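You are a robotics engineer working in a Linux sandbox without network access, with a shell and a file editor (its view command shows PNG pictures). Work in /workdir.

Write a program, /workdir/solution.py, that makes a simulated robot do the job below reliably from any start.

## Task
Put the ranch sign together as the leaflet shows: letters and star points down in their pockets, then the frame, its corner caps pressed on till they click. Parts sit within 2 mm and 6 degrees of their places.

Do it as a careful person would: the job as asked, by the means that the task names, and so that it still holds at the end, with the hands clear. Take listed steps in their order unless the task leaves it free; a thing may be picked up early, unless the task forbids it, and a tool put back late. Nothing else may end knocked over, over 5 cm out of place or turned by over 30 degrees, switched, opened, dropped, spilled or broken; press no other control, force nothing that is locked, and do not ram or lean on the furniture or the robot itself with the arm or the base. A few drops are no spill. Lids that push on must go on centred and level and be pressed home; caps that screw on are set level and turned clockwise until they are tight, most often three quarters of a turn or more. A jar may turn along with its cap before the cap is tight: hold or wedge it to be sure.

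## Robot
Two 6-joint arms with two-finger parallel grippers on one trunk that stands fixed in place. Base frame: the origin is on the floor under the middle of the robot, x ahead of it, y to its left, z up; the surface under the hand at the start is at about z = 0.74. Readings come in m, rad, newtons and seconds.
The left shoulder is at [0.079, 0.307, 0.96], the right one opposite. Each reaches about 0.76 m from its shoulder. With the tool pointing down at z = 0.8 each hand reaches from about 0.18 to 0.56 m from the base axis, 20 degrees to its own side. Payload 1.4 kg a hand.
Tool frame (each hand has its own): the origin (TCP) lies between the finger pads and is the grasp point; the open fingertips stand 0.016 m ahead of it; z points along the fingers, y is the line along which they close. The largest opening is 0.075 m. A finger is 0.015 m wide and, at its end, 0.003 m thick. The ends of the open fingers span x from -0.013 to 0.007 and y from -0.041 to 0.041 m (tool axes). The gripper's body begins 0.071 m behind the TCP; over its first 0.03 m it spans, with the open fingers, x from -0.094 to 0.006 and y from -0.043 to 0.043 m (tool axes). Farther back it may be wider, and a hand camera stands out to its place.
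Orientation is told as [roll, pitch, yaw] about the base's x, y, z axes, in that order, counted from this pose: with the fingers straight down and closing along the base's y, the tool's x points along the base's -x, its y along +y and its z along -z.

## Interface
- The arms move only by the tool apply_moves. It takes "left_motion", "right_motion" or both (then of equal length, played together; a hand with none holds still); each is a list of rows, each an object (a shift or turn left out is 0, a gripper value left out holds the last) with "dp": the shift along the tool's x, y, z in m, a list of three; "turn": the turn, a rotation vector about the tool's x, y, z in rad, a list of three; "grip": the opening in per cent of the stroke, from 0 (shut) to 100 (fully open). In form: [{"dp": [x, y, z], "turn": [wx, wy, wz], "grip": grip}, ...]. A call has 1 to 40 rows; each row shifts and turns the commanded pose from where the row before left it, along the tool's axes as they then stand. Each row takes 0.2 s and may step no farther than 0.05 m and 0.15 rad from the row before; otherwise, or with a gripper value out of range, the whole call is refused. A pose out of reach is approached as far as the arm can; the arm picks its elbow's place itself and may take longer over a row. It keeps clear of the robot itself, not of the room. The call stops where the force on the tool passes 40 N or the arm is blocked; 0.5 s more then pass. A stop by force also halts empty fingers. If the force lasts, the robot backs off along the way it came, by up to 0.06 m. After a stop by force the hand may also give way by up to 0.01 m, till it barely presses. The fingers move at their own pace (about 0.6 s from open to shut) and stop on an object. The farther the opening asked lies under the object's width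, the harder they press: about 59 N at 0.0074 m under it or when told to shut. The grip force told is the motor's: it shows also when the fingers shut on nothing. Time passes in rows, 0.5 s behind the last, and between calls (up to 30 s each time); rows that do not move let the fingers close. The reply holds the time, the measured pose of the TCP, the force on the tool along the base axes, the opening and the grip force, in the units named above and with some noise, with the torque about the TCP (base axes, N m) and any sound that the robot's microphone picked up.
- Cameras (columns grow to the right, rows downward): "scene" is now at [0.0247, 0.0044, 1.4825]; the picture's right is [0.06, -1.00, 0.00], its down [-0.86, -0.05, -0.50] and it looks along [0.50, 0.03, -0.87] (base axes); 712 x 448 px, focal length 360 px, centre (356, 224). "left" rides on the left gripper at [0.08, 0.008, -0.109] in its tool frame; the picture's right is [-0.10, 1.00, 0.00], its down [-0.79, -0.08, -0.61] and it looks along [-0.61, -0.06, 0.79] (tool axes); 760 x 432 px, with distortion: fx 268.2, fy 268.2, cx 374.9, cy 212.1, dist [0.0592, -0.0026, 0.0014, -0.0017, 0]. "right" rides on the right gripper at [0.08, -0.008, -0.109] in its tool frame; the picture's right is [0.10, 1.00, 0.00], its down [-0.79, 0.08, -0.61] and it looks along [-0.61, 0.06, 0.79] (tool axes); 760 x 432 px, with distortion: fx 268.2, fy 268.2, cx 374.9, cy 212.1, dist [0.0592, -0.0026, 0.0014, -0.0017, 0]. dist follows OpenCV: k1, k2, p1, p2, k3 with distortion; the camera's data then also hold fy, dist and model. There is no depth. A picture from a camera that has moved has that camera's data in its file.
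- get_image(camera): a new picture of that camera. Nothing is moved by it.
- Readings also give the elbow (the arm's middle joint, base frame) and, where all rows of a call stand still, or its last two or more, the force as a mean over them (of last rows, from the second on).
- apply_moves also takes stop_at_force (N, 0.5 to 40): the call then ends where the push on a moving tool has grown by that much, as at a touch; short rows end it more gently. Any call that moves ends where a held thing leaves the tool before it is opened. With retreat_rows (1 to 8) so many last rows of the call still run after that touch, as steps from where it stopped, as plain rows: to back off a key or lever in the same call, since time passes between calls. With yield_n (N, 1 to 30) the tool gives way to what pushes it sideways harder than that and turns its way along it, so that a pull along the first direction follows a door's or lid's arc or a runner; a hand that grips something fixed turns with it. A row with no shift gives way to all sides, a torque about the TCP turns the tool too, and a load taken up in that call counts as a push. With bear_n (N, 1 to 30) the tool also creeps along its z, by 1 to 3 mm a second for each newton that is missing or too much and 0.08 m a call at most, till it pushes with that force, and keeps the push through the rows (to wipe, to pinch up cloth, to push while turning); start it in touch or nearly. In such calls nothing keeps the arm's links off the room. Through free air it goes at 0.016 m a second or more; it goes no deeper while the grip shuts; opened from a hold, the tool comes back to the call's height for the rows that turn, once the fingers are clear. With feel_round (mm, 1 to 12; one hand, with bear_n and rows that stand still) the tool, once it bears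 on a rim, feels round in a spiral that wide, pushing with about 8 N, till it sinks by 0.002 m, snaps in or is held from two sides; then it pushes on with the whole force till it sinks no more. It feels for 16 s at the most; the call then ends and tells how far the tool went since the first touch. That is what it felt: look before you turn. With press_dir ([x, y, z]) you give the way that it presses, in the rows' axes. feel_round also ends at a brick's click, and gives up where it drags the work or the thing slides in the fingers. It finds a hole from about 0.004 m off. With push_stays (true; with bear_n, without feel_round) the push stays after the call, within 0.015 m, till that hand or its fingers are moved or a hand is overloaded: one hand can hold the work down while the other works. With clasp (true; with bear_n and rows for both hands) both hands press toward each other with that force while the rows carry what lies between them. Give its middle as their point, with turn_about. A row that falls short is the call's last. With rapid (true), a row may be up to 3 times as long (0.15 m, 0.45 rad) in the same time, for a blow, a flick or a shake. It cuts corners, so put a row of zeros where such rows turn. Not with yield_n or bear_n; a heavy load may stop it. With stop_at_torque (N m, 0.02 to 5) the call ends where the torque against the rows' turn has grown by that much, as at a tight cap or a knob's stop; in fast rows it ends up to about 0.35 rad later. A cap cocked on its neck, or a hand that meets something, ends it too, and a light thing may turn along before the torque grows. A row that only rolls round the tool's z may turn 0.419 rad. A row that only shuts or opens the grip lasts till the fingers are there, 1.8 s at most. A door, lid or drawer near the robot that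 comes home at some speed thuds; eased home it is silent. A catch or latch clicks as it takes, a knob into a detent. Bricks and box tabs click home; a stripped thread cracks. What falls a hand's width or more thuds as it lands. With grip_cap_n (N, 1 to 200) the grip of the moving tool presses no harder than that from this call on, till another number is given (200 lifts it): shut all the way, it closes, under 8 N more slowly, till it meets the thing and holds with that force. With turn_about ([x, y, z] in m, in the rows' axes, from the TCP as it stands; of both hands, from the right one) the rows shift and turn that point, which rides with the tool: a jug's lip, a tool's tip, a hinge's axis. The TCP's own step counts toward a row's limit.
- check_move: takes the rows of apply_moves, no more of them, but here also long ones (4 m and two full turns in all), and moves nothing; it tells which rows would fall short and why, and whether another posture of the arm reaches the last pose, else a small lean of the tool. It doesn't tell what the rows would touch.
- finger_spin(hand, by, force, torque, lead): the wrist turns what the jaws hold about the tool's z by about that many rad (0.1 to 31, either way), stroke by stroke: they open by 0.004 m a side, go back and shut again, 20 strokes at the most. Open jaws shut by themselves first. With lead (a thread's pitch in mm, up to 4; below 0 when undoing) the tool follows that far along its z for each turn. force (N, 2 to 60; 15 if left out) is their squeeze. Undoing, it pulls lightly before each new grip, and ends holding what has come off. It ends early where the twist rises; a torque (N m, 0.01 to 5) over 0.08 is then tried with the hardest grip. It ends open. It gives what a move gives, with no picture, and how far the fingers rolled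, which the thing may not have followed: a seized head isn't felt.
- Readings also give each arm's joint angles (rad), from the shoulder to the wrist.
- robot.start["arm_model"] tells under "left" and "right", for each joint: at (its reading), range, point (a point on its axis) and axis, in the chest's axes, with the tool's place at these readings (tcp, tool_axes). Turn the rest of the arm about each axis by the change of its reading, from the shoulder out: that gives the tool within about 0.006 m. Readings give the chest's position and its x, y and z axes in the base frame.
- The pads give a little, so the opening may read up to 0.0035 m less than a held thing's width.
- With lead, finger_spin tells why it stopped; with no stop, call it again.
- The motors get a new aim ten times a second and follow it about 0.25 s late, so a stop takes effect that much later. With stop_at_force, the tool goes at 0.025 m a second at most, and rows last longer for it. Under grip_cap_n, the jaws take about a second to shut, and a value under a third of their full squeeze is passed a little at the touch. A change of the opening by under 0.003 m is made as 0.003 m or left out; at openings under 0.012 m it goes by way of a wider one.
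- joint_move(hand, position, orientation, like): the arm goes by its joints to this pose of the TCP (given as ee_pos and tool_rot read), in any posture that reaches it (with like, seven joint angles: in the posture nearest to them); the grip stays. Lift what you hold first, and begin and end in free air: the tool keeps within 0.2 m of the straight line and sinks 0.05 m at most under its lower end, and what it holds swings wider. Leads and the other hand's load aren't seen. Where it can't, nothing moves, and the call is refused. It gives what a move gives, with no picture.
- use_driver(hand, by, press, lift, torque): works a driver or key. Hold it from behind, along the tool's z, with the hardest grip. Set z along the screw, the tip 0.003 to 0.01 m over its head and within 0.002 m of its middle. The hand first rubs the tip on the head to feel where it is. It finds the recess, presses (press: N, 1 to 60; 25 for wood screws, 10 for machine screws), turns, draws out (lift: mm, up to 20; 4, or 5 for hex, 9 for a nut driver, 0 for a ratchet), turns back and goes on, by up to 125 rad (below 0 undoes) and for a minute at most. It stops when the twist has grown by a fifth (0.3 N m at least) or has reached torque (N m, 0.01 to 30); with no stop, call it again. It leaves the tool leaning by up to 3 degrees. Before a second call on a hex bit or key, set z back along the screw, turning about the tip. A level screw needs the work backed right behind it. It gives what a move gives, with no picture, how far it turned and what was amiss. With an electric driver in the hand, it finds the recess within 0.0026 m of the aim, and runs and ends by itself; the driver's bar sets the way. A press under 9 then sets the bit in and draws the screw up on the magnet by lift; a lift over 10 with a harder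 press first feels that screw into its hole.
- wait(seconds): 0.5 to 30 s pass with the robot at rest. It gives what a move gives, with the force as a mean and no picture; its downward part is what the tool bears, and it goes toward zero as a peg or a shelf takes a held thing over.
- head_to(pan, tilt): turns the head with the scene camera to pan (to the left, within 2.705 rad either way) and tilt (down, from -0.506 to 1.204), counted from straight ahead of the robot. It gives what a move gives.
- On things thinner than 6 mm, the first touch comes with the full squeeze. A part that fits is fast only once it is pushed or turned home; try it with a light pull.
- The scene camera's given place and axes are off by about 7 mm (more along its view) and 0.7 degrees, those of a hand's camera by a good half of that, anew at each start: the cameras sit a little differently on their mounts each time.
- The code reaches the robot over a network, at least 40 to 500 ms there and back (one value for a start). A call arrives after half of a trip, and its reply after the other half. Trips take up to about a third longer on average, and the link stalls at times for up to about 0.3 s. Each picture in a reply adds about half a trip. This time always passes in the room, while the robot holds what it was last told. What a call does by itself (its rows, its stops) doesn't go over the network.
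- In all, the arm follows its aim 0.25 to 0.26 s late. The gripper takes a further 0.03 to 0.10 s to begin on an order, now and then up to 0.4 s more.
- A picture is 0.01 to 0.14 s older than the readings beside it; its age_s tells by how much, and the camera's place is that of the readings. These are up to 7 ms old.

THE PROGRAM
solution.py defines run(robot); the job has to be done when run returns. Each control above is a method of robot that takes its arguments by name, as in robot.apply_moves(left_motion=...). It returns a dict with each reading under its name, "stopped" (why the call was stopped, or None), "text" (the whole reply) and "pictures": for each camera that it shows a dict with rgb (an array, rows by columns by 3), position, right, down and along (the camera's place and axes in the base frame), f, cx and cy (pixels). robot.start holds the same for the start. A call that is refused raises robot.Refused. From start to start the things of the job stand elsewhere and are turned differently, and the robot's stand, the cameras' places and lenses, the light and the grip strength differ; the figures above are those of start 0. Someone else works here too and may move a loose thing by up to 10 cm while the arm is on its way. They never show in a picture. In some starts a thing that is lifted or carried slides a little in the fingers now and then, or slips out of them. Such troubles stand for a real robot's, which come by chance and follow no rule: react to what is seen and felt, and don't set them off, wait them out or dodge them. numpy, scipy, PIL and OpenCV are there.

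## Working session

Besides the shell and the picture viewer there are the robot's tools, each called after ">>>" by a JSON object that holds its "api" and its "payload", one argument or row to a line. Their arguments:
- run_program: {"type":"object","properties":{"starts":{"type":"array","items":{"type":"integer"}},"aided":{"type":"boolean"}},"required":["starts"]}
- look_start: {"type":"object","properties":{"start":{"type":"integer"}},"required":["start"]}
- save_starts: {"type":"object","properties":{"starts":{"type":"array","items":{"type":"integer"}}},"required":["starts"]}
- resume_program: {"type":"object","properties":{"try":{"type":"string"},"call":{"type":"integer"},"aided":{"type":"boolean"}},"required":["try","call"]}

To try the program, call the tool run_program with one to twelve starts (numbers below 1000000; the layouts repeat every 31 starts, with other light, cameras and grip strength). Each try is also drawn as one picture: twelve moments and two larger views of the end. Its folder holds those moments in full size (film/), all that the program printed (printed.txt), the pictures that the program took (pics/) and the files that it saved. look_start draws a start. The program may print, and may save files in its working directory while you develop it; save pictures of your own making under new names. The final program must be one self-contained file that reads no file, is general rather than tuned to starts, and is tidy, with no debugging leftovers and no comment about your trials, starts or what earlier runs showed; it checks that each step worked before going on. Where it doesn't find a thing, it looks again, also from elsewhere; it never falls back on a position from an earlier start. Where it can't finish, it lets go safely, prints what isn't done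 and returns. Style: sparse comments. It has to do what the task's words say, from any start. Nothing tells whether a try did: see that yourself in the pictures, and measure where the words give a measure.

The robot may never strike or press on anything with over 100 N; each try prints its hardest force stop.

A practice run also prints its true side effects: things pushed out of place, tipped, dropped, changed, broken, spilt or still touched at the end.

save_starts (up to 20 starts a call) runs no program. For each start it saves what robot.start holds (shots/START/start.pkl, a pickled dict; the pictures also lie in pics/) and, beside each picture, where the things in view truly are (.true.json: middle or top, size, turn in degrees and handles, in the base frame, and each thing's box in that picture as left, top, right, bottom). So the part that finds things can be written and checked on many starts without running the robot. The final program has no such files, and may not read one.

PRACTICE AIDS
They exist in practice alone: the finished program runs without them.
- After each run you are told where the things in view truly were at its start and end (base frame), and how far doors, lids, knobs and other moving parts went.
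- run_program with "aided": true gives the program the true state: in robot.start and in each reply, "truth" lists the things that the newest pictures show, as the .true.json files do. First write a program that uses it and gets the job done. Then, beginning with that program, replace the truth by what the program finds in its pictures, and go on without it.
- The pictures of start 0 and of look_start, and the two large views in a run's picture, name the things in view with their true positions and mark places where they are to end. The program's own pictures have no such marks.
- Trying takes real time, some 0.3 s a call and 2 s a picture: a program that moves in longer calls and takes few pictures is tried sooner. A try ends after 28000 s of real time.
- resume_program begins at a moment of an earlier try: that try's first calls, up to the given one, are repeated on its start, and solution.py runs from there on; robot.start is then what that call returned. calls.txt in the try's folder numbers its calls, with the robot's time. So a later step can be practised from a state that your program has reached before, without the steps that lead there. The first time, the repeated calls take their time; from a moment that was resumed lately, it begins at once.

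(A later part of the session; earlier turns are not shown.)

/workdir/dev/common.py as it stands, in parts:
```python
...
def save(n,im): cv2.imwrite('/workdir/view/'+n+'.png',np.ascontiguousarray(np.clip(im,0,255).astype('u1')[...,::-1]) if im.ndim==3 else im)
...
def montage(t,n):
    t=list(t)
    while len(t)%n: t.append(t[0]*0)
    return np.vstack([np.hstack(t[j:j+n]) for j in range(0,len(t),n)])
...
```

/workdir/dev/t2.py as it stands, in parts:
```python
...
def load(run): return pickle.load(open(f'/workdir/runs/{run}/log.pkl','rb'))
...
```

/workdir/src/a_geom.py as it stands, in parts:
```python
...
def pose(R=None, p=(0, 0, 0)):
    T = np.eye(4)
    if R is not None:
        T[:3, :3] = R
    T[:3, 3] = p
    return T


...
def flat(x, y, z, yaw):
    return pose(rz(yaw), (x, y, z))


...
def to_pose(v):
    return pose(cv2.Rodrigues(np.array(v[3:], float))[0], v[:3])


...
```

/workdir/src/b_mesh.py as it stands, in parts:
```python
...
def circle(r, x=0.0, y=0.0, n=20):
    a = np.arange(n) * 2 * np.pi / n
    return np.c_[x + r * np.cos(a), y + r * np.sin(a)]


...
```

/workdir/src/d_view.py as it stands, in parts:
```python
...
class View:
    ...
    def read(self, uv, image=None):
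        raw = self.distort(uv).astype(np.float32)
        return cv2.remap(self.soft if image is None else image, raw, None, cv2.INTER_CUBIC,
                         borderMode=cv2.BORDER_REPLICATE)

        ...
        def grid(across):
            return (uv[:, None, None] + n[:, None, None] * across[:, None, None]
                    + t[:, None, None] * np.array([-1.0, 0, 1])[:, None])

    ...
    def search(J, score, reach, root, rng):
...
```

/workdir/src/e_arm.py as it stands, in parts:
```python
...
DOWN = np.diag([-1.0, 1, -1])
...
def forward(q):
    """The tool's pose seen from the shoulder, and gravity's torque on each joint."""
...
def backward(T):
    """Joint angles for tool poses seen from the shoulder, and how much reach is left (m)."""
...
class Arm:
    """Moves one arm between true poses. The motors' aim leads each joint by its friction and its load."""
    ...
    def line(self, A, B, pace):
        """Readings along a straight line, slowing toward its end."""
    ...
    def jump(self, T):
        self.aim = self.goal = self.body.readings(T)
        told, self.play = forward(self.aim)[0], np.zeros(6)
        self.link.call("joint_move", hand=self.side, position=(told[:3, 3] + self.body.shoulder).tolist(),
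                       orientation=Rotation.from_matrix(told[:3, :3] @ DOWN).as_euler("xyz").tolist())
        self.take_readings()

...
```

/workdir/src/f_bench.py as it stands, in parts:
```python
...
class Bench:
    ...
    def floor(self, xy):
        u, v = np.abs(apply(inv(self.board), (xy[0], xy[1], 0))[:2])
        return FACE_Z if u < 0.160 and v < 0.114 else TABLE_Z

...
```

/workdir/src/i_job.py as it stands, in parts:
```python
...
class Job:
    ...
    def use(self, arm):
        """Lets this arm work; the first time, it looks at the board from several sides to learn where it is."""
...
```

```bash
cd /workdir; cut -c1-420 runs/014_start0/out.txt | head -60
```

```text
look [0.481 0.115] 18 2 True []
4 short rail left lean 0 to 1 #6 b0.93/1060 d20.2 #8 b0.87/1239 d2.2 #10 b0.89/853 d1.5 #12 b0.93/1037 d1.6 calibrated left 4
#14 b0.90/697 d1.9 p0.95/419 [ 5.7 1.7 -0.2] #16 p0.97/440 [ 0.1 0.2 -0. ] miss [-1.4 0. 0.1] w-1.0
  try 0 #19 b0.96/1068 d2.1 h0.68 [-0.5 0.2 -0.2 -0.4 -1. -0.3] (-2.0 1.9 -0.8) (-1.6 1.2 -0.7) (0.8 1.9 -6.4) (0.1 -0.1 -8.9) (1.1 0.4 -24.5) end [ 1.1 0.5 0.4 -0.1 -0.2 0. ] HOME
#27 b0.85/1113 d1.9 s0.89/393 off 2.1 [ 1.6 -0.2 -1.1 0.7 -0.1 -0.3]   LEFT False TRUTH z0.766 tilt 0
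50 short rail left lean 10 to 0 #29 b0.76/789 d2.3 p0.95/380 [ 2.4 1.7 -1.4] #31 p0.87/475 [-0. 0.1 -0.2] miss [ 0.5 -0.2 0.5] w-1.0
  try 0 #34 b0.86/909 d3.6 h0.71 [-0.1 0.1 0. -0.3 -0.1 0.1] (-3.2 2.7 -3.2) (2.0 1.6 -11.4) (1.0 -1.0 -9.1) (0.7 -0.3 -25.6) end [ 0.7 -0.5 0.5 0.3 -0.9 -0.1] HOME
#41 b0.69/829 d3.3 s0.94/346 off 1.7 [ 1.4 0.3 -0.9 0.3 -0.2 -0.2]   LEFT False TRUTH z0.766 tilt 0
78 long rail left lean 0 to 1 #43 b0.79/507 d1.0 p0.99/375 [-0.2 -0.6 -0.4] #45 p0.91/338 [-0. 0.2 -0. ] miss [1.8 0.6 2.4] -> [3. 2. 3.9] w-1.0
  try 0 #50 b0.78/807 d1.2 h0.69 [-0.4 0.2 1.5 0.3 0.3 0.2] (-3.0 -0.7 -1.9) (0.9 -6.1 -2.5) (-5.2 2.8 -2.0) (-2.2 -4.3 -2.5) FAIL
  try 0 #57 b0.79/829 d0.7 h0.56|0.55 [ 0.1 0.1 0.2 -0.2 1.3 0.2] (-2.4 -2.0 -0.4) (0.9 -4.7 -0.7) (-5.3 1.8 -0.5) (-1.6 -3.9 -1.3) FAIL
  try 0 #64 b0.81/847 d1.0 h0.58|0.59 [-0.5 0.1 -3.4 0.4 -0.9 0.3] (-0.8 -3.0 0.1) (0.7 -4.3 0.9) (-5.4 1.9 1.6) (2.1 -2.8 -0.9) FAIL
  try 0 #71 b0.78/796 d1.2 h0.62|0.66 [-0.7 0.1 -0.8 -0.1 0.7 0.2] (-0.7 -1.8 -1.8) (1.7 -3.4 -1.7) (0.6 0.2 -8.0) (2.4 -1.0 -7.4) (1.8 -1.0 -16.1) end [ 1.9 -1.1 2.8 -0.3 -0.9 -0. ] HOME
#79 b0.80/829 d0.6 s0.84/299 off 1.3 [-0.8 0. -0.9 0.3 -0.2 -0.1]   LEFT True TRUTH z0.766 tilt 0
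162 long rail left lean 20 to 0 #81 b0.00/0 p0.98/398 [ 0.9 1.3 -0. ] #83 p0.91/487 [ 0.1 0.2 -0. ] miss [-0.3 0.9 2.8] -> [0.4 1.4 3.4] w-1.0
  try 0 (via 21 0 ) #88 b0.74/1107 d4.3 h0.82 [-0.3 -0.2 0.2 0.2 0.3 0.3] (-3.8 -1.2 -3.3) (-2.6 -2.0 -3.8) (-0.3 -2.3 0.5) (-1.2 1.0 -6.8) end [-1. 1.3 12.3 0.4 -1. 0.1] FAIL
  try 1 #95 b0.77/1004 d2.4 h0.76 [ 2.1 -0.2 -1. 0.1 4.2 0.1] (-3.8 -0.9 -8.4) (-1.1 -0.9 -11.6) (-1.0 -0.1 -17.3) end [-1. 0.2 -0.6 3. -0.1 -0.1] HOME
#101 b0.74/1003 d0.9 s0.94/338 off 0.9 [ 0.7 -0. -0.3 0. 0. -0.1]   LEFT True TRUTH z0.766 tilt 0
209 cap left lean 41 to None #103 b0.75/237 d4.5 p0.98/51 [-1. 2. -0.] #105 p0.00/0 [0. 0. 0.] 
TROUBLE the part isn't between the fingers
look [0.481 0.115] 18 2 True []
223 cap left lean 41 to None #109 b0.75/228 d3.2 p0.96/52 [-1.1 2.2 -0. ] #111 p0.00/0 [0. 0. 0.] 
TROUBLE the part isn't between the fingers
look [0.481 0.115] 18 2 True []
240 cap left lean 41 to None #115 b0.76/241 d2.8 p1.00/49 [-1.5 2.4 -0. ] #117 p0.35/7 [0. 0. 0.] 
TROUBLE the part isn't between the fingers
look [0.481 0.115] 18 2 True []
256 cap left lean 41 to None #121 b0.75/234 d2.3 p0.96/54 [-1.2 2.4 -0. ] #123 p0.33/6 [0. 0. 0.] 
TROUBLE the part isn't between the fingers
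look [0.481 0.115] 18 2 True []
273 cap left lean 41 to None #127 b0.76/244 d2.3 p1.00/53 [-1.4 2.5 -0. ] #129 p0.20/2 [0. 0. 0.] 
TROUBLE the part isn't between the fingers
look [0.481 0.115] 18 2 True []
290 cap left lean 41 to None #133 b0.76/216 d1.7 p0.95/53 [-1.3 2.5 -0. ] #135 p0.33/6 [0. 0. 0.] 
TROUBLE the part isn't between the fingers
look [0.481 0.115] 18 2 True []
306 cap left lean 41 to None #139 b0.73/213 d1.7 p0.97/57 [-1.3 2.6 -0. ] #141 p0.65/11 [-0.2 0.1 0. ] miss [-2.4 2. 4.2] -> [-4.5 3.8 0. ] w-1.0
#146 b0.73/1199 d0.6 h0.81 [-0.5 0. -0.4 0. 0.3 0. ] down [-2.7 -2.7 0.1 -0.3 -0.1 0.1]
332 cap left lean 0 to 0 #151 b0.80/1230 d1.9 p1.00/51 [ 0.9 -1.2 -0. ] #153 p1.00/59 [ 0.4 -0.1 -0. ] miss [-3.2 -0.7 0.2] -> [-1.4 -0.1 0.9] w-1.0
  try 0 #158 b0.67/1148 d2.5 h0.78 [-0.4 -0.2 -0.5 0.1 -0.1 0.1] (-2.2 -1.1 -0.1) (-2.0 -3.0 0.3) (-6.7 0.6 0.9) (-2.8 -3.0 0.4) FAIL
  try 0 #165 b0.69/1137 d1.2 h0.78 [-0.3 -0.1 -0.5 0.1 0.2 0. ] (-1.7 -1.0 -0.3) (0.0 -2.8 0.2) (-1.9 0.7 -5.1) (1.7 -0.8 -8.7) [3.5, -0.8, 9.9] None (2.3 -1.3 -9.9) [1.8, 0.2, 15.8] None (2.0 -3.1 -11.5) [0.3, 0.8, 22.8] None (0.7 -0.4 -7.4) FAIL
  try 0 #175 b0.46/788 d12.9 h0.75 [ 0. -0. -1.1 0.1 0.6 0. ] (4.7 0.0 -9.6) (4.8 -0.9 -19.1) [2.8, 0.0, 5.2] None (4.2 -1.4 -20.3) [1.6, 0.7, 13.4] None (4.8 -1.6 -21.5) [0.3, 1.2, 20.5] None (3.0 -0.5 -17.6) FAIL
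  try 0 #183 b0.32/497 d0.0 h0.71 [ 0.2 0. -1.2 0.1 0.6 0. ] (3.5 -0.9 -9.7) (2.8 -1.0 -16.9) [0.9, -0.1, 8.9] None (2.9 -1.0 -17.8) [1.9, -0.7, 17.3] None (3.0 -3.5 -19.8) [2.3, -0.3, 22.6] None (1.7 -1.0 -14.9) FAIL

TROUBLE the part doesn't go in
STOP stopped in row 9 (left hand): the held thing left the tool; the commanded pose is now the measured one
look [0.481 0.115] 17 3 True []
416 cap right lean 0 to 1 #194 b0.70/1017 d11.4 #196 b0.55/1234 d1.6 #198 b0.74/1518 d3.0 #200 b0.71/1291 d2.5 calibrated right 4
#202 b0.24/315 d0.0 p1.00/54 [-6.4 1.9 0. ] #204 p0.71/42 [-1. 1.6 -0. ] miss [ 1. -2.4 -0.2] w-1.0
  try 0 #207 b0.53/918 d4.8 h0.63|0.68 [ 0.9 -0.1 -0. 0.1 0.6 0. ] (1.3 1.3 0.3) (3.6 1.1 0.3) (1.6 1.0 0.3) (4.2 1.2 0.6) FAIL
  try 0 #214 b0.53/919 d1.3 h0.59|0.67 [ 0.6 0.1 0.2 0. 0.5 -0. ] (1.1 1.7 0.4) (2.7 1.5 0.4) (-1.5 0.3 -6.2) (1.7 -0.4 -9.2) [1.1, 0.5, 11.4] None (2.0 -1.3 -10.7) [0.4, 0.8, 16.3] None (2.0 -2.2 -12.0) [-1.1, -0.1, 22.7] None (1.1 0.5 -7.9) FAIL
  try 0 #224 b0.52/889 d5.4 h0.64|0.69 [ 0.6 0.2 0.2 -0.1 0.7 -0. ] (0.2 -1.1 -12.8) (0.5 -1.3 -14.9) [0.3, 0.4, 10.7] None (0.9 -1.8 -16.1) [-0.2, -0.6, 19.4] None (1.4 -4.3 -18.3) [-1.1, 0.4, 23.9] None (-0.1 -0.5 -13.3) FAIL
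  try 0 #232 b0.53/911 d4.4 h0.60|0.62 [ 0.6 0.2 0.4 -0.1 0.6 -0. ] (0.1 -1.2 -14.5) (0.6 -2.1 -18.4) [-1.1, 0.7, 8.7] None (0.8 -2.4 -19.6) [0.6, 1.7, 16.3] None (1.2 -4.0 -21.2) [-1.6, 0.3, 24.3] None (-0.1 -1.0 -16.4) FAIL

TROUBLE the part doesn't go in
STOP stopped in row 10 (right hand): the held thing left the tool; the commanded pose is now the measured one
look [0.481 0.115] 16 2 True []
513 cap right lean 28 to 1 #243 b0.00/0 p0.92/54 [-11.5 3.2 0. ] #245 p1.00/60 [ 0.2 0.7 -0. ] miss [-2.6 -1.2 -6.1] -> [-0.7 0.4 -1.1] w-1.3
  try 0 #250 b0.55/825 d7.6 h0.56|0.62 [ 0.2 -0.2 2.8 0.1 0.4 -0.1] (8.3 12.5 1.3) (10.6 11.8 0.8) (6.7 7.6 -3.1) (7.4 7.6 -4.3) [3.0, 0.7, 12.2] None (6.7 6.9 -5.2) [3.1, 0.6, 18.9] None (6.4 4.4 -8.0) [2.4, 0.3, 24.2] None (8.7 7.6 -2.4) FAIL
  try 0 #260 b0.58/863 d4.9 h0.79 [-0.4 -0.1 3.1 0.1 0.8 -0.1] (9.4 11.2 7.0) (10.9 11.6 0.4) (10.3 9.3 -6.4) [0.9, -3.3, 11.7] None (9.7 9.3 -7.5) [2.3, -1.3, 19.7] None (9.6 6.7 -9.9) [2.2, -1.6, 26.8] None (11.4 9.9 -4.4) FAIL
```

View /workdir/start0/pics/000_scene.png

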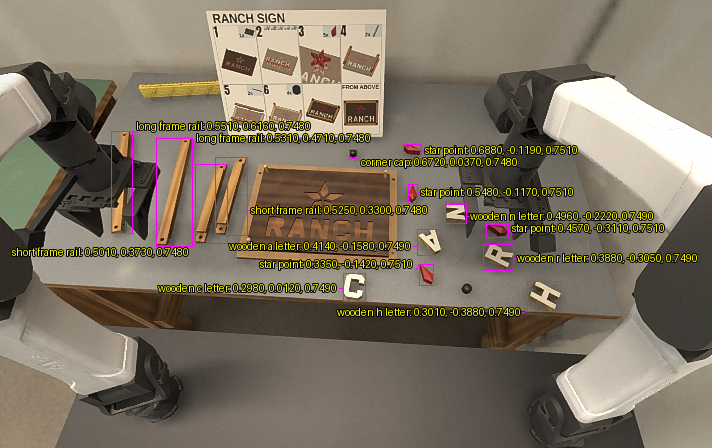

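```bash
cd /workdir; python - <<'E'
import pickle,re
L=pickle.load(open('runs/014_start0/log.pkl','rb'))['log']
print(L[168]['reply'].keys())
for i in range(164,192):
    l=L[i]; r=l['reply']
    t=[ (x['name'][:5],[round(v,4) for v in x['centre']],x.get('tilt')) for x in r.get('truth',[]) if ('rail' in x['name'] or 'cap' in x['name']) and abs(x['centre'][0]-.48)<.2 and abs(x['centre'][1]-.115)<.2]
    print(i,l['name'],r.get('left_gripper_width'),t if l['name']=='get_image' else '')
print(L[169]['reply']['text'])
for i,l in enumerate(L):
    t=l['reply'].get('text','')
    if re.search('click|sound|hear|thud|microphone',t,re.I): print(i,re.findall('[^\n]*(?:click|sound|hear|thud|microphone)[^\n]*',t,re.I))
E
grep -l -i "click" runs/*/calls.txt runs/*/printed.txt 2>/dev/null | head
```

```text
dict_keys(['stopped', 'text', 'clock', 'left_ee_pos', 'left_tool_rot', 'left_contact_force', 'left_mean force', 'left_wrist_torque', 'left_gripper_width', 'left_grip_force', 'left_joint angles', 'left_elbow', 'right_ee_pos', 'right_tool_rot', 'right_contact_force', 'right_mean force', 'right_wrist_torque', 'right_gripper_width', 'right_grip_force', 'right_joint angles', 'right_elbow', "left joints allow a turn about the tool's z of", 'chest position', 'chest axes', 'head pan, tilt', 'heard', 'truth', 'pictures'])
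164 get_image None [('short', [0.484, 0.249, 0.766], 0), ('long ', [0.381, 0.099, 0.766], 0), ('short', [0.485, -0.049, 0.766], 0), ('long ', [0.587, 0.099, 0.766], 0), ('corne', [0.381, 0.252, 0.801], 0)]
165 apply_moves 0.0188 
166 apply_moves 0.0188 
167 apply_moves 0.0188 
168 apply_moves 0.0188 
169 apply_moves 0.0188 
170 apply_moves 0.0188 
171 apply_moves 0.0188 
172 apply_moves 0.0188 
173 apply_moves 0.0188 
174 get_image None [('short', [0.484, 0.248, 0.777], 2), ('long ', [0.381, 0.098, 0.772], 2), ('short', [0.485, -0.05, 0.767], 2), ('long ', [0.587, 0.099, 0.771], 2), ('corne', [0.381, 0.247, 0.793], 2)]
175 apply_moves 0.0188 
176 apply_moves 0.0188 
177 apply_moves 0.0188 
178 apply_moves 0.0188 
179 apply_moves 0.0188 
180 apply_moves 0.0188 
181 apply_moves 0.0188 
182 get_image None [('short', [0.484, 0.247, 0.784], 3), ('long ', [0.381, 0.097, 0.776], 3), ('short', [0.484, -0.051, 0.767], 3), ('long ', [0.587, 0.098, 0.775], 3), ('corne', [0.381, 0.246, 0.801], 3)]
183 apply_moves 0.0188 
184 apply_moves 0.0188 
185 apply_moves 0.0188 
186 apply_moves 0.0188 
187 apply_moves 0.0188 
188 apply_moves 0.0 
189 apply_moves 0.03 
190 apply_moves 0.03 
191 get_image None [('short', [0.486, 0.252, 0.776], 2), ('long ', [0.383, 0.103, 0.771], 2), ('short', [0.486, -0.046, 0.766], 2), ('long ', [0.589, 0.103, 0.771], 2), ('corne', [0.382, 0.252, 0.792], 2)]
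clock: 374.6
left_ee_pos: [0.3798, 0.2465, 0.7934]
left_tool_rot: [0.038, -0.049, -1.553]
left_contact_force: [1.8, 0.2, 15.8]
left_mean force: [1.01, -0.01, 16.14]
left_wrist_torque: [-0.05, 0.05, 0.0]
left_gripper_width: 0.0188
left_grip_force: 59.1
left_joint angles: [0.278, 0.435, 0.0, 2.084, 0.572, 1.536, -1.274]
left_elbow: [0.186, 0.264, 1.1989]
right_ee_pos: [0.3321, -0.3902, 1.0832]
right_tool_rot: [0.0, -0.715, -0.323]
right_contact_force: [0.5, 1.6, 0.2]
right_mean force: [-0.08, 0.14, -0.08]
right_wrist_torque: [0.01, 0.03, 0.01]
right_gripper_width: 0.075
right_grip_force: 0.0
right_joint angles: [-0.319, -0.367, 0.0, 1.826, 0.969, 1.573, 0.003]
right_elbow: [-0.011, -0.277, 1.207]
left joints allow a turn about the tool's z of: [0.698, -3.491]
chest position: [-0.0001, -0.0001, 0.96]
chest axes: [[1.0, 0.0, 0.0002], [0.0, 1.0, 0.0001], [-0.0002, -0.0001, 1.0]]
head pan, tilt: [0.0, 0.948]
168 ['heard: snap']
217 ['heard: snap']
```

View /workdir/runs/014_start0/film.png

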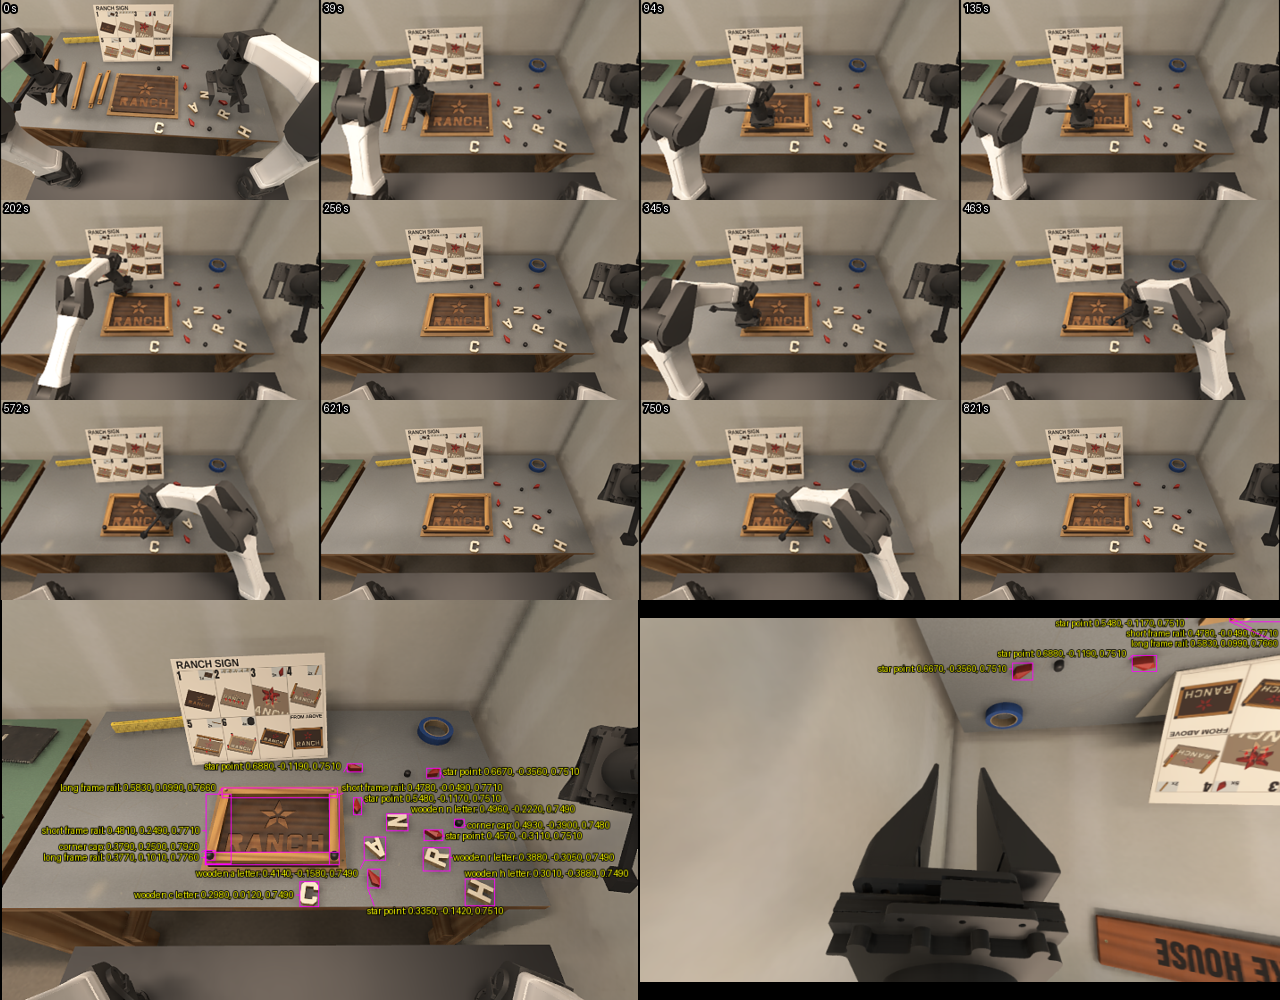

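```bash
cd /workdir/dev; cat common.py | head -30; cat > j1.py <<'E'
from common import *
import pickle,glob,sys
rows=[]
for run in sorted(glob.glob('/workdir/runs/01[2-9]_*')):
    try: L=pickle.load(open(run+'/log.pkl','rb'))['log']
    except Exception as e: continue
    T={}; hist={}
    for i,l in enumerate(L):
        a,r=l['args'],l['reply']
        for side,sg in (('left',1),('right',-1)):
            sh=np.array([0.06,0.3*sg,0.96])
            def told(): return pose(Rotation.from_euler('xyz',r[side+'_tool_rot']).as_matrix()@DOWN,np.array(r[side+'_ee_pos'])-sh)
            if l['name']=='joint_move' and a['hand']==side:
                T[side]=pose(Rotation.from_euler('xyz',a['orientation']).as_matrix()@DOWN,np.array(a['position'])-sh); hist[side]=[backward(T[side])[0]]
            if l['name']=='apply_moves' and side+'_motion' in a:
                if r['stopped']: T[side]=None; continue
                if T.get(side) is None: continue
                n0=len(hist[side])
                for row in a[side+'_motion']:
                    T[side]=T[side]@to_pose(np.r_[row['dp'],row['turn']]); hist[side].append(backward(T[side])[0])
                if i+1<len(L) and L[i+1]['name']=='get_image' and len(a[side+'_motion'])>2:
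                    q=backward(told())[0]
                    rows.append(dict(run=run[-11:],side=side,q=q,aim=hist[side][-1],hist=np.array(hist[side][-12:]),load=forward(q)[1],f=r[side+'_grip_force']))
pickle.dump(rows,open('j1.pkl','wb')); print(len(rows))
import matplotlib; matplotlib.use('Agg'); import matplotlib.pyplot as P
fig,ax=P.subplots(2,3,figsize=(15,9))
for j in range(6):
    A=ax.flat[j]
    for run in sorted({r['run'] for r in rows}):
        R=[r for r in rows if r['run']==run]
        x=[r['load'][j] if j else r['q'][0] for r in R]; e=[1e3*(r['aim'][j]-r['q'][j]) for r in R]
        A.scatter(x,e,s=8,label=run)
    A.set_title('joint %d'%j); A.grid(); A.set_ylim(-35,35)
ax.flat[0].legend(fontsize=7); P.tight_layout(); P.savefig('/workdir/view/a.png',dpi=80)
E
python j1.py
```

```text
import os
os.environ['OMP_NUM_THREADS']=os.environ['OPENBLAS_NUM_THREADS']='1'
import glob,pickle,time,json,sys
def note(*a,**k): pass
def keep_sight(s): pass
def mmdeg(T): return (to_vec(T)/spread(1,1,1,1,1,1)).round(1)
for _f in sorted(glob.glob('/workdir/src/*.py')): exec(compile(open(_f).read(),_f,'exec'))
np.set_printoptions(suppress=True,precision=4,linewidth=200)
def save(n,im): cv2.imwrite('/workdir/view/'+n+'.png',np.ascontiguousarray(np.clip(im,0,255).astype('u1')[...,::-1]) if im.ndim==3 else im)
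def pics(run):
    L=pickle.load(open(f'/workdir/runs/{run}/log.pkl','rb')); out={}
    for i,l in enumerate(L):
        if l['name']=='get_image':
            c=l['args']['camera']; p=dict(l['reply']['pictures'][c]); p.update(cam=c,tag=l.get('tag'),state=l['state'],cmd=l.get('cmd')); out[i]=p
    return out
def overlay(v,items,scale=2,roi=None,col=(0,255,255)):
    ids,_,_=v.paint(items)
    x0,y0,x1,y1=roi or (0,0,v.w,v.h)
    U,V=np.meshgrid((np.arange(int((x1-x0)*scale))+.5)/scale-.5+x0,(np.arange(int((y1-y0)*scale))+.5)/scale-.5+y0)
    im=v.read(np.stack([U,V],-1),v.rgb)
    k=ids[np.round((V+.5)*FINE-.5).astype(int).clip(0,ids.shape[0]-1),np.round((U+.5)*FINE-.5).astype(int).clip(0,ids.shape[1]-1)]
    e=(k!=np.roll(k,1,0))|(k!=np.roll(k,1,1)); e&=((np.arange(e.shape[0])[:,None]//2+np.arange(e.shape[1])//2)%2==0)
    im[e]=col; return im
def montage(t,n):
    t=list(t)
    while len(t)%n: t.append(t[0]*0)
    return np.vstack([np.hstack(t[j:j+n]) for j in range(0,len(t),n)])
def label(im,s): return cv2.putText(np.ascontiguousarray(np.clip(im,0,255).astype('u1')),str(s),(4,16),0,.5,(255,255,0),1)
316Traceback (most recent call last):
  File "/workdir/dev/j1.py", line 25, in <module>
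    import matplotlib; matplotlib.use('Agg'); import matplotlib.pyplot as P
    ^^^^^^^^^^^^^^^^^
ModuleNotFoundError: No module named 'matplotlib'
```

View /workdir/view/a.png

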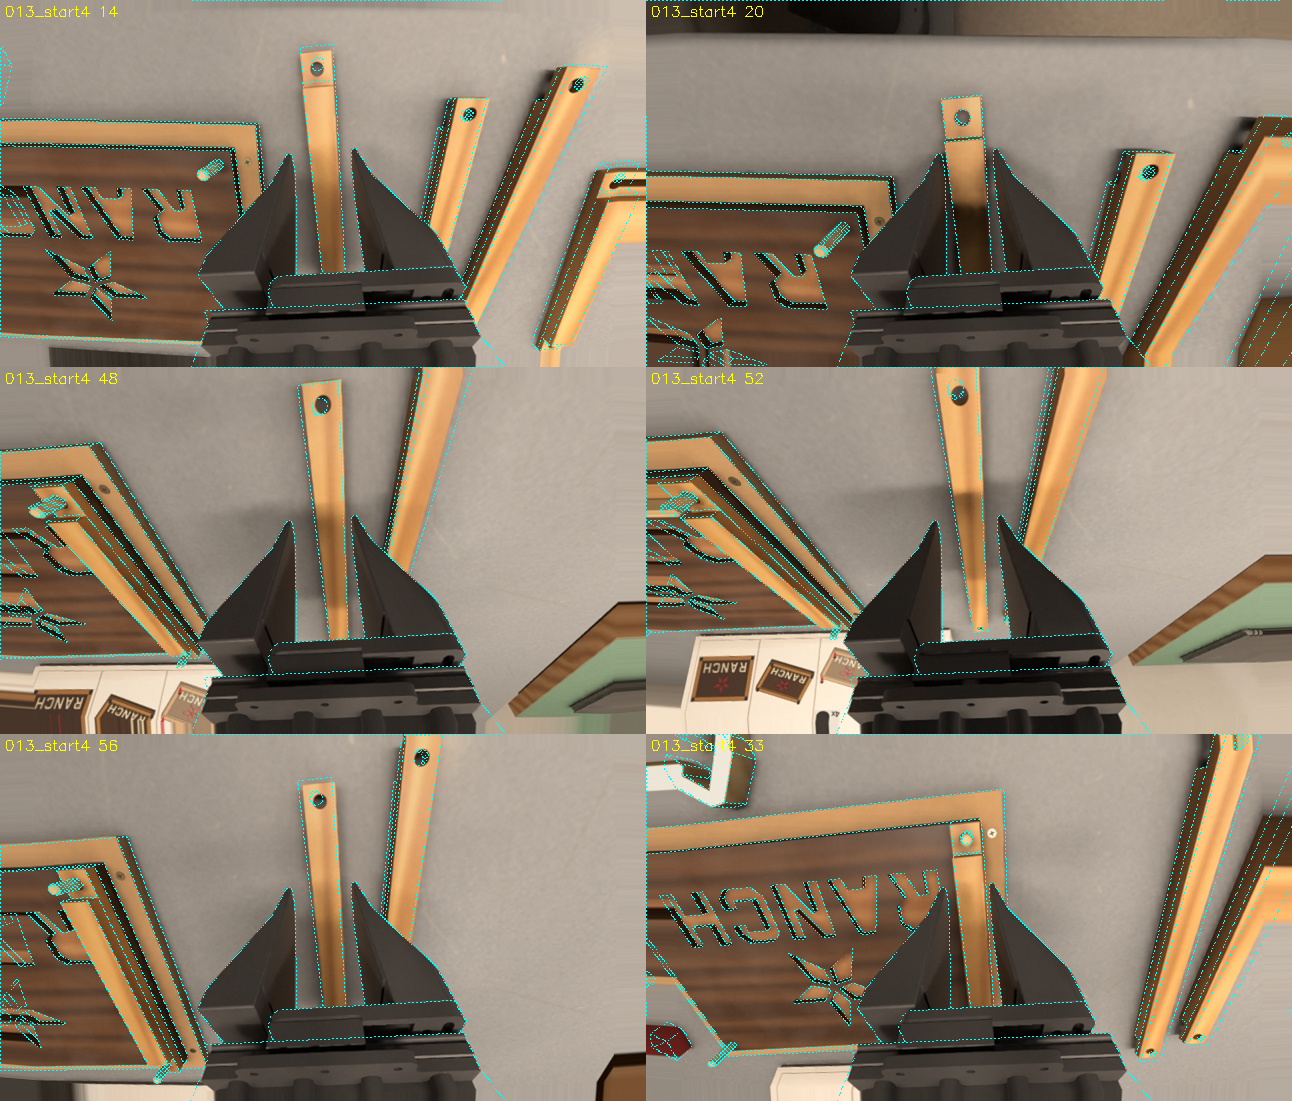

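```bash
cd /workdir/dev; cat >> common.py <<'E'
_COL=[(230,25,75),(60,180,75),(0,130,200),(245,130,48),(145,30,180),(70,200,200),(240,50,230),(128,128,0),(0,0,0),(128,0,0),(0,0,128),(128,128,128)]
def plot(sets,title='',xl=None,yl=None,size=(430,330),line=False):
    im=np.full((size[1],size[0],3),255,'u1'); X=np.concatenate([np.ravel(s[0]) for s in sets]); Y=np.concatenate([np.ravel(s[1]) for s in sets])
    xl=xl or (X.min(),X.max()+1e-9); yl=yl or (Y.min(),Y.max()+1e-9)
    f=lambda x,y:(int(30+(x-xl[0])/(xl[1]-xl[0])*(size[0]-40)),int(size[1]-18-(y-yl[0])/(yl[1]-yl[0])*(size[1]-38)))
    def ticks(a,b):
        st=10**np.floor(np.log10((b-a)/3)); st*=[k for k in (1,2,5,10) if (b-a)/(st*k)<9][0]; return np.arange(np.ceil(a/st),b/st+1e-9)*st
    for x in ticks(*xl): cv2.line(im,f(x,yl[0]),f(x,yl[1]),(220,220,220)); cv2.putText(im,'%g'%round(x,6),(f(x,0)[0]-8,size[1]-4),0,.35,(0,0,0))
    for y in ticks(*yl): cv2.line(im,f(xl[0],y),f(xl[1],y),(220,220,220)); cv2.putText(im,'%g'%round(y,6),(1,f(0,y)[1]+3),0,.35,(0,0,0))
    for k,s in enumerate(sets):
        P=[f(x,y) for x,y in zip(s[0],s[1])]
        for p in P: cv2.circle(im,p,2,_COL[k%12],-1)
        if line: cv2.polylines(im,[np.array(P)],False,_COL[k%12])
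    cv2.putText(im,title,(34,13),0,.45,(0,0,0)); return im
E
python - <<'E'
import re
s=open('j1.py').read(); s=s[:s.index('import matplotlib')]+'''
t=[]
for j in range(6):
    S=[]
    for run in sorted({r['run']+r['side'] for r in rows}):
        R=[r for r in rows if r['run']+r['side']==run]
        S.append(([r['load'][j] if j else r['q'][0] for r in R],[1e3*(r['aim'][j]-r['q'][j]) for r in R]))
    t.append(plot(S,'joint %d: aim-q vs load'%j,yl=(-35,35)))
save('a',montage(t,3))
'''
open('j1.py','w').write(s)
E
python j1.py
```

```text
316
```

View /workdir/view/a.png

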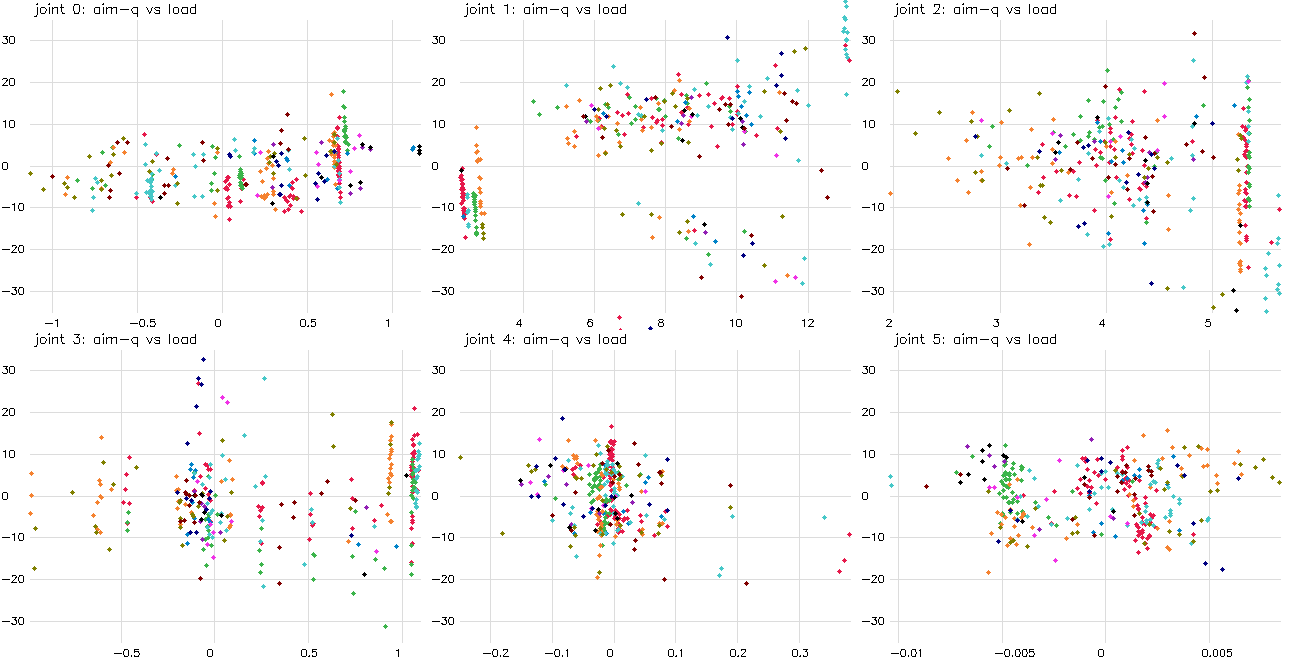

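```bash
cd /workdir/dev; cat > j2.py <<'E'
from common import *
rows=pickle.load(open('j1.pkl','rb'))
t=[]
keys=sorted({r['run']+r['side'] for r in rows}); keys=[k for k in keys if sum(r['run']+r['side']==k for r in rows)>22]
print(keys)
for r in rows:
    H=r['hist']; play=np.zeros(6)
    d=np.diff(H,axis=0)
    for x in d: play=np.clip(play+x/0.004,-1,1)
    r['play']=play
    r['res']=r['aim']-r['q']-Arm.SAG-play*Arm.FRICTION
for j in range(6):
    S=[]
    for run in keys[:5]:
        R=[r for r in rows if r['run']+r['side']==run]
        S.append((np.arange(len(R)),[1e3*r['res'][j] for r in R]))
    t.append(plot(S,'joint %d residual'%j,yl=(-25,25),line=True))
save('a',montage(t,3))
E
python j2.py; python - <<'E'
import pickle
L=pickle.load(open('/workdir/runs/014_start0/log.pkl','rb'))['log']
print(L[12]['args'] if L[12]['name']!='get_image' else L[12]['args']); print(str(L[13]['args'])[:600])
E
sed -n 12,16p /workdir/runs/014_start0/calls.txt | cut -c1-400
```

```text
['/013_start0left', '/013_start3left', '/013_start4left', '/014_start0left', '/014_start4left']
{'left_motion': [{'dp': [0.014586167870799638, 0.033726209838625155, 0.010709512003242272], 'turn': [-0.026538686930469072, 0.10654851660497405, -0.032413146807923704], 'grip': 48.0}, {'dp': [0.009534066358056426, 0.03497495311159333, 0.0015473804191583063], 'turn': [-0.03203314008422128, 0.07979026124395171, -0.05338808211899123]}, {'dp': [0.010037555341686488, 0.034264756784440936, 0.0007926325329839501], 'turn': [-0.02545490783261765, 0.07996965846373813, -0.05623225037552627]}, {'dp': [0.01036352123778811, 0.03348930501477145, -0.0004968522193852798], 'turn': [-0.018692178061775817, 0.07996299016235114, -0.05862749203484942]}, {'dp': [0.010790903949983555, 0.0326562460934386, -0.0018449732837556576],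 'turn': [-0.011785505385887246, 0.07977142525200823, -0.060560211499944235]}, {'dp': [0.011767943609709175, 0.031780225297014644, -0.0010423722758740872], 'turn': [-0.004775546334116604, 0.0794032197681964, -0.06202001400358707]}, {'dp': [0.008121149302161013, 0.020075046824503517, -0.00010020524514661733], 'turn': [0.0014949848759707614, 0.051255075501947925, -0.040924943103683456]}, {'dp': [0.003955607140088413, 0.010970134264722618, 0.0001413572803938279], 'turn': [0.0008019335759852, 0.027595705447343213, -0.02207438544722165]}, {'dp': [0.0024996598370142786, -1.4911986409266165e-05, 0.0070942032645578135], 'turn': [0.0002448245933940308, 0.004004531983606887, -7.78532159150459e-05]}, {'dp': [0.0, 0.0, 0.0], 'turn': [0.0, 0.0, 0.0]}]}
{'camera': 'left'}
12 19.3 s get_image
13 22.4 s apply_moves
14 22.6 s get_image
15 24.9 s apply_moves
16 25.1 s get_image
```

View /workdir/view/a.png

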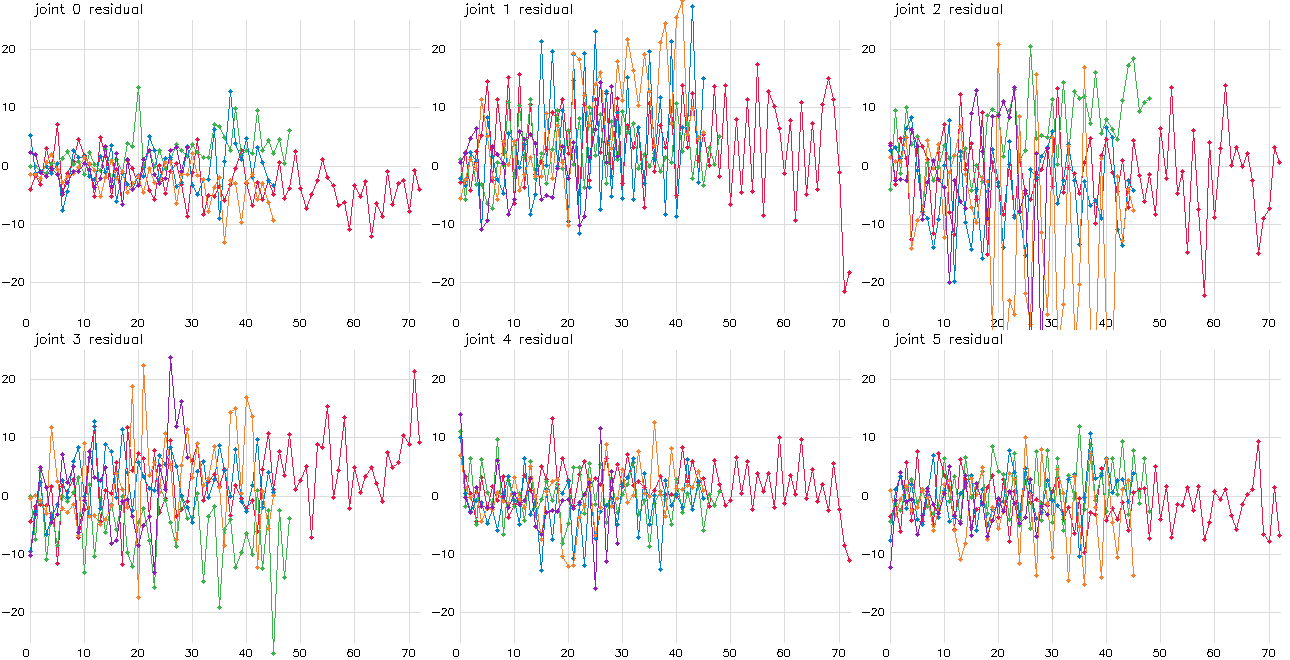

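```bash
cd /workdir/dev; cat >> j2.py <<'E'
t=[]
for r in rows:
    A=forward(r['aim']-Arm.SAG-r['play']*Arm.FRICTION)[0]; B=forward(r['q'])[0]
    r['c']=np.r_[(B-A)[:3,3]*1e3,1e3*Rotation.from_matrix(B[:3,:3]@A[:3,:3].T).as_rotvec()]
for j in range(6):
    S=[]
    for run in keys[:5]:
        R=[r for r in rows if r['run']+r['side']==run]
        S.append((np.arange(len(R)),[r['c'][j] for r in R]))
    t.append(plot(S,'xyzabc'[j],yl=(-10,10) if j<3 else (-25,25),line=True))
save('a',montage(t,3))
E
python j2.py
```

```text
['/013_start0left', '/013_start3left', '/013_start4left', '/014_start0left', '/014_start4left']
```

View /workdir/view/a.png

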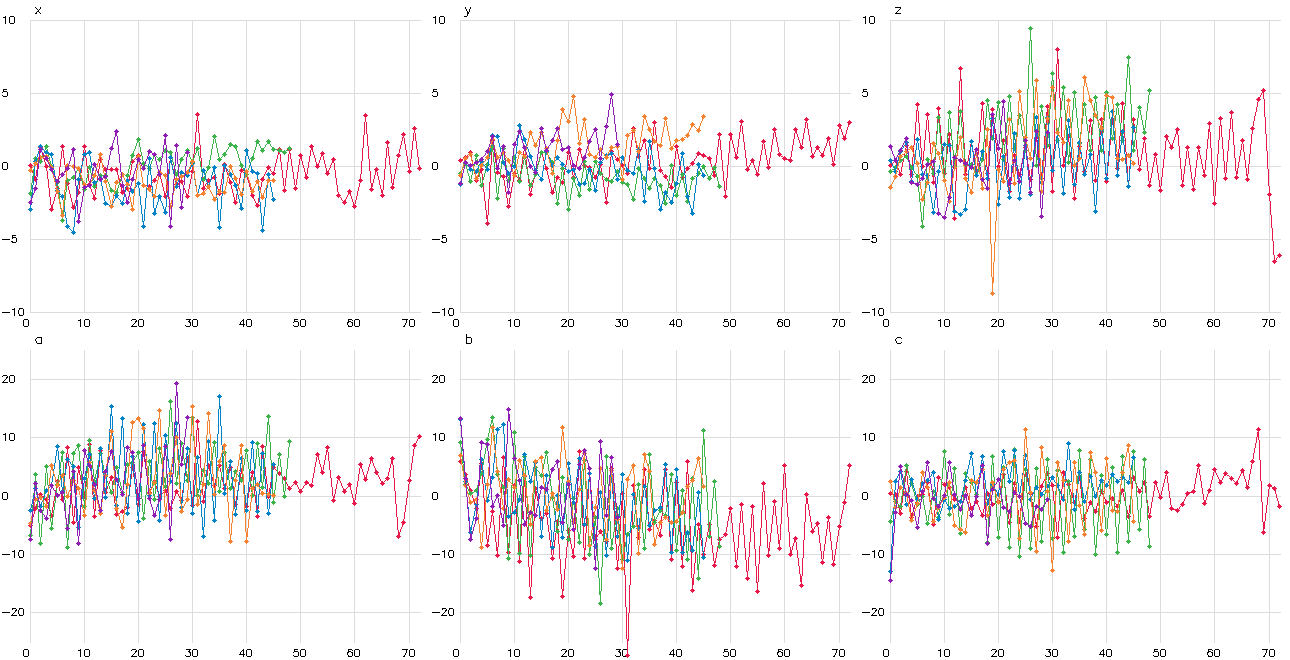

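```bash
cd /workdir/dev; cat > j3.py <<'E'
from common import *
def collect(rd=None,rt=None,runs='01[2-9]_*'):
  rows=[]
  for run in sorted(glob.glob('/workdir/runs/'+runs)):
    try: L=pickle.load(open(run+'/log.pkl','rb'))['log']
    except Exception as e: continue
    T={}; hist={}; nrow={}
    for i,l in enumerate(L):
        a,r=l['args'],l['reply']
        for side,sg in (('left',1),('right',-1)):
            sh=np.array([0.06,0.3*sg,0.96])
            def told(): return pose(Rotation.from_euler('xyz',r[side+'_tool_rot']).as_matrix()@DOWN,np.array(r[side+'_ee_pos'])-sh)
            if l['name']=='joint_move' and a['hand']==side:
                T[side]=pose(Rotation.from_euler('xyz',a['orientation']).as_matrix()@DOWN,np.array(a['position'])-sh); hist[side]=[backward(T[side])[0]]; nrow[side]=0
            if l['name']=='apply_moves' and side+'_motion' in a:
                if r['stopped']: T[side]=None; continue
                if T.get(side) is None: continue
                for row in a[side+'_motion']:
                    dp,tu=np.array(row['dp']),np.array(row['turn'])
                    if rd: dp=dp.round(rd)
                    if rt: tu=tu.round(rt)
                    T[side]=T[side]@to_pose(np.r_[dp,tu]); hist[side].append(backward(T[side])[0]); nrow[side]+=1
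                q=backward(told())[0]
                w=np.r_[r.get(side+'_mean force',r[side+'_contact_force']),r[side+'_wrist_torque']]
                rows.append(dict(run=run[-11:]+side,q=q,aim=hist[side][-1],hist=np.array(hist[side][-12:]),w=w,n=nrow[side],free=i+1<len(L) and L[i+1]['name']=='get_image' and len(a[side+'_motion'])>2,load=forward(q)[1],joints=r[side+'_joint angles']))
  return rows
def jac(q):
    T=forward(q)[0]; J=[]
    for d in 1e-6*np.eye(6):
        B=forward(q+d)[0]; J.append(np.r_[(B-T)[:3,3],Rotation.from_matrix(B[:3,:3]@T[:3,:3].T).as_rotvec()]/1e-6)
    return np.array(J).T
if __name__=='__main__':
  for rd,rt in ((None,None),(4,4),(4,3),(5,4),(3,3)):
    rows=collect(rd,rt)
    for r in rows:
        e=-(jac(r['q']).T@r['w'])/Arm.STIFFNESS
        A=forward(r['aim'])[0]; B=forward(r['q']+e)[0]
        r['c']=np.r_[(B-A)[:3,3]*1e3,1e3*Rotation.from_matrix(B[:3,:3]@A[:3,:3].T).as_rotvec()]
    C=np.array([r['c'] for r in rows]); print(rd,rt,np.median(np.abs(C),0).round(2),C.std(0).round(2))
    if rd is None:
        keys=sorted({r['run'] for r in rows}); keys=[k for k in keys if sum(r['run']==k for r in rows)>60]
        save('a',montage([plot([([r['n'] for r in rows if r['run']==k],[r['c'][j] for r in rows if r['run']==k]) for k in keys],'xyzabc'[j],yl=(-10,10) if j<3 else (-25,25)) for j in range(6)],3))
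E
python j3.py
```

```text
None None [ 5.86  3.05  3.62 13.85 26.43  5.19] [ 9.82  7.47  8.41 35.3  43.8   7.96]
4 4 [ 5.71  3.04  3.52 13.91 26.5   5.18] [ 9.8   7.52  8.41 35.3  43.77  7.98]
4 3 [ 5.96  3.2   3.8  15.66 27.53  6.1 ] [ 9.96  7.53  8.44 35.39 43.84  9.21]
5 4 [ 5.88  3.12  3.61 13.91 26.5   5.18] [ 9.82  7.47  8.42 35.3  43.77  7.98]
3 3 [ 7.64  5.04  5.45 15.66 27.53  6.1 ] [12.69  9.19 10.79 35.39 43.84  9.21]
```

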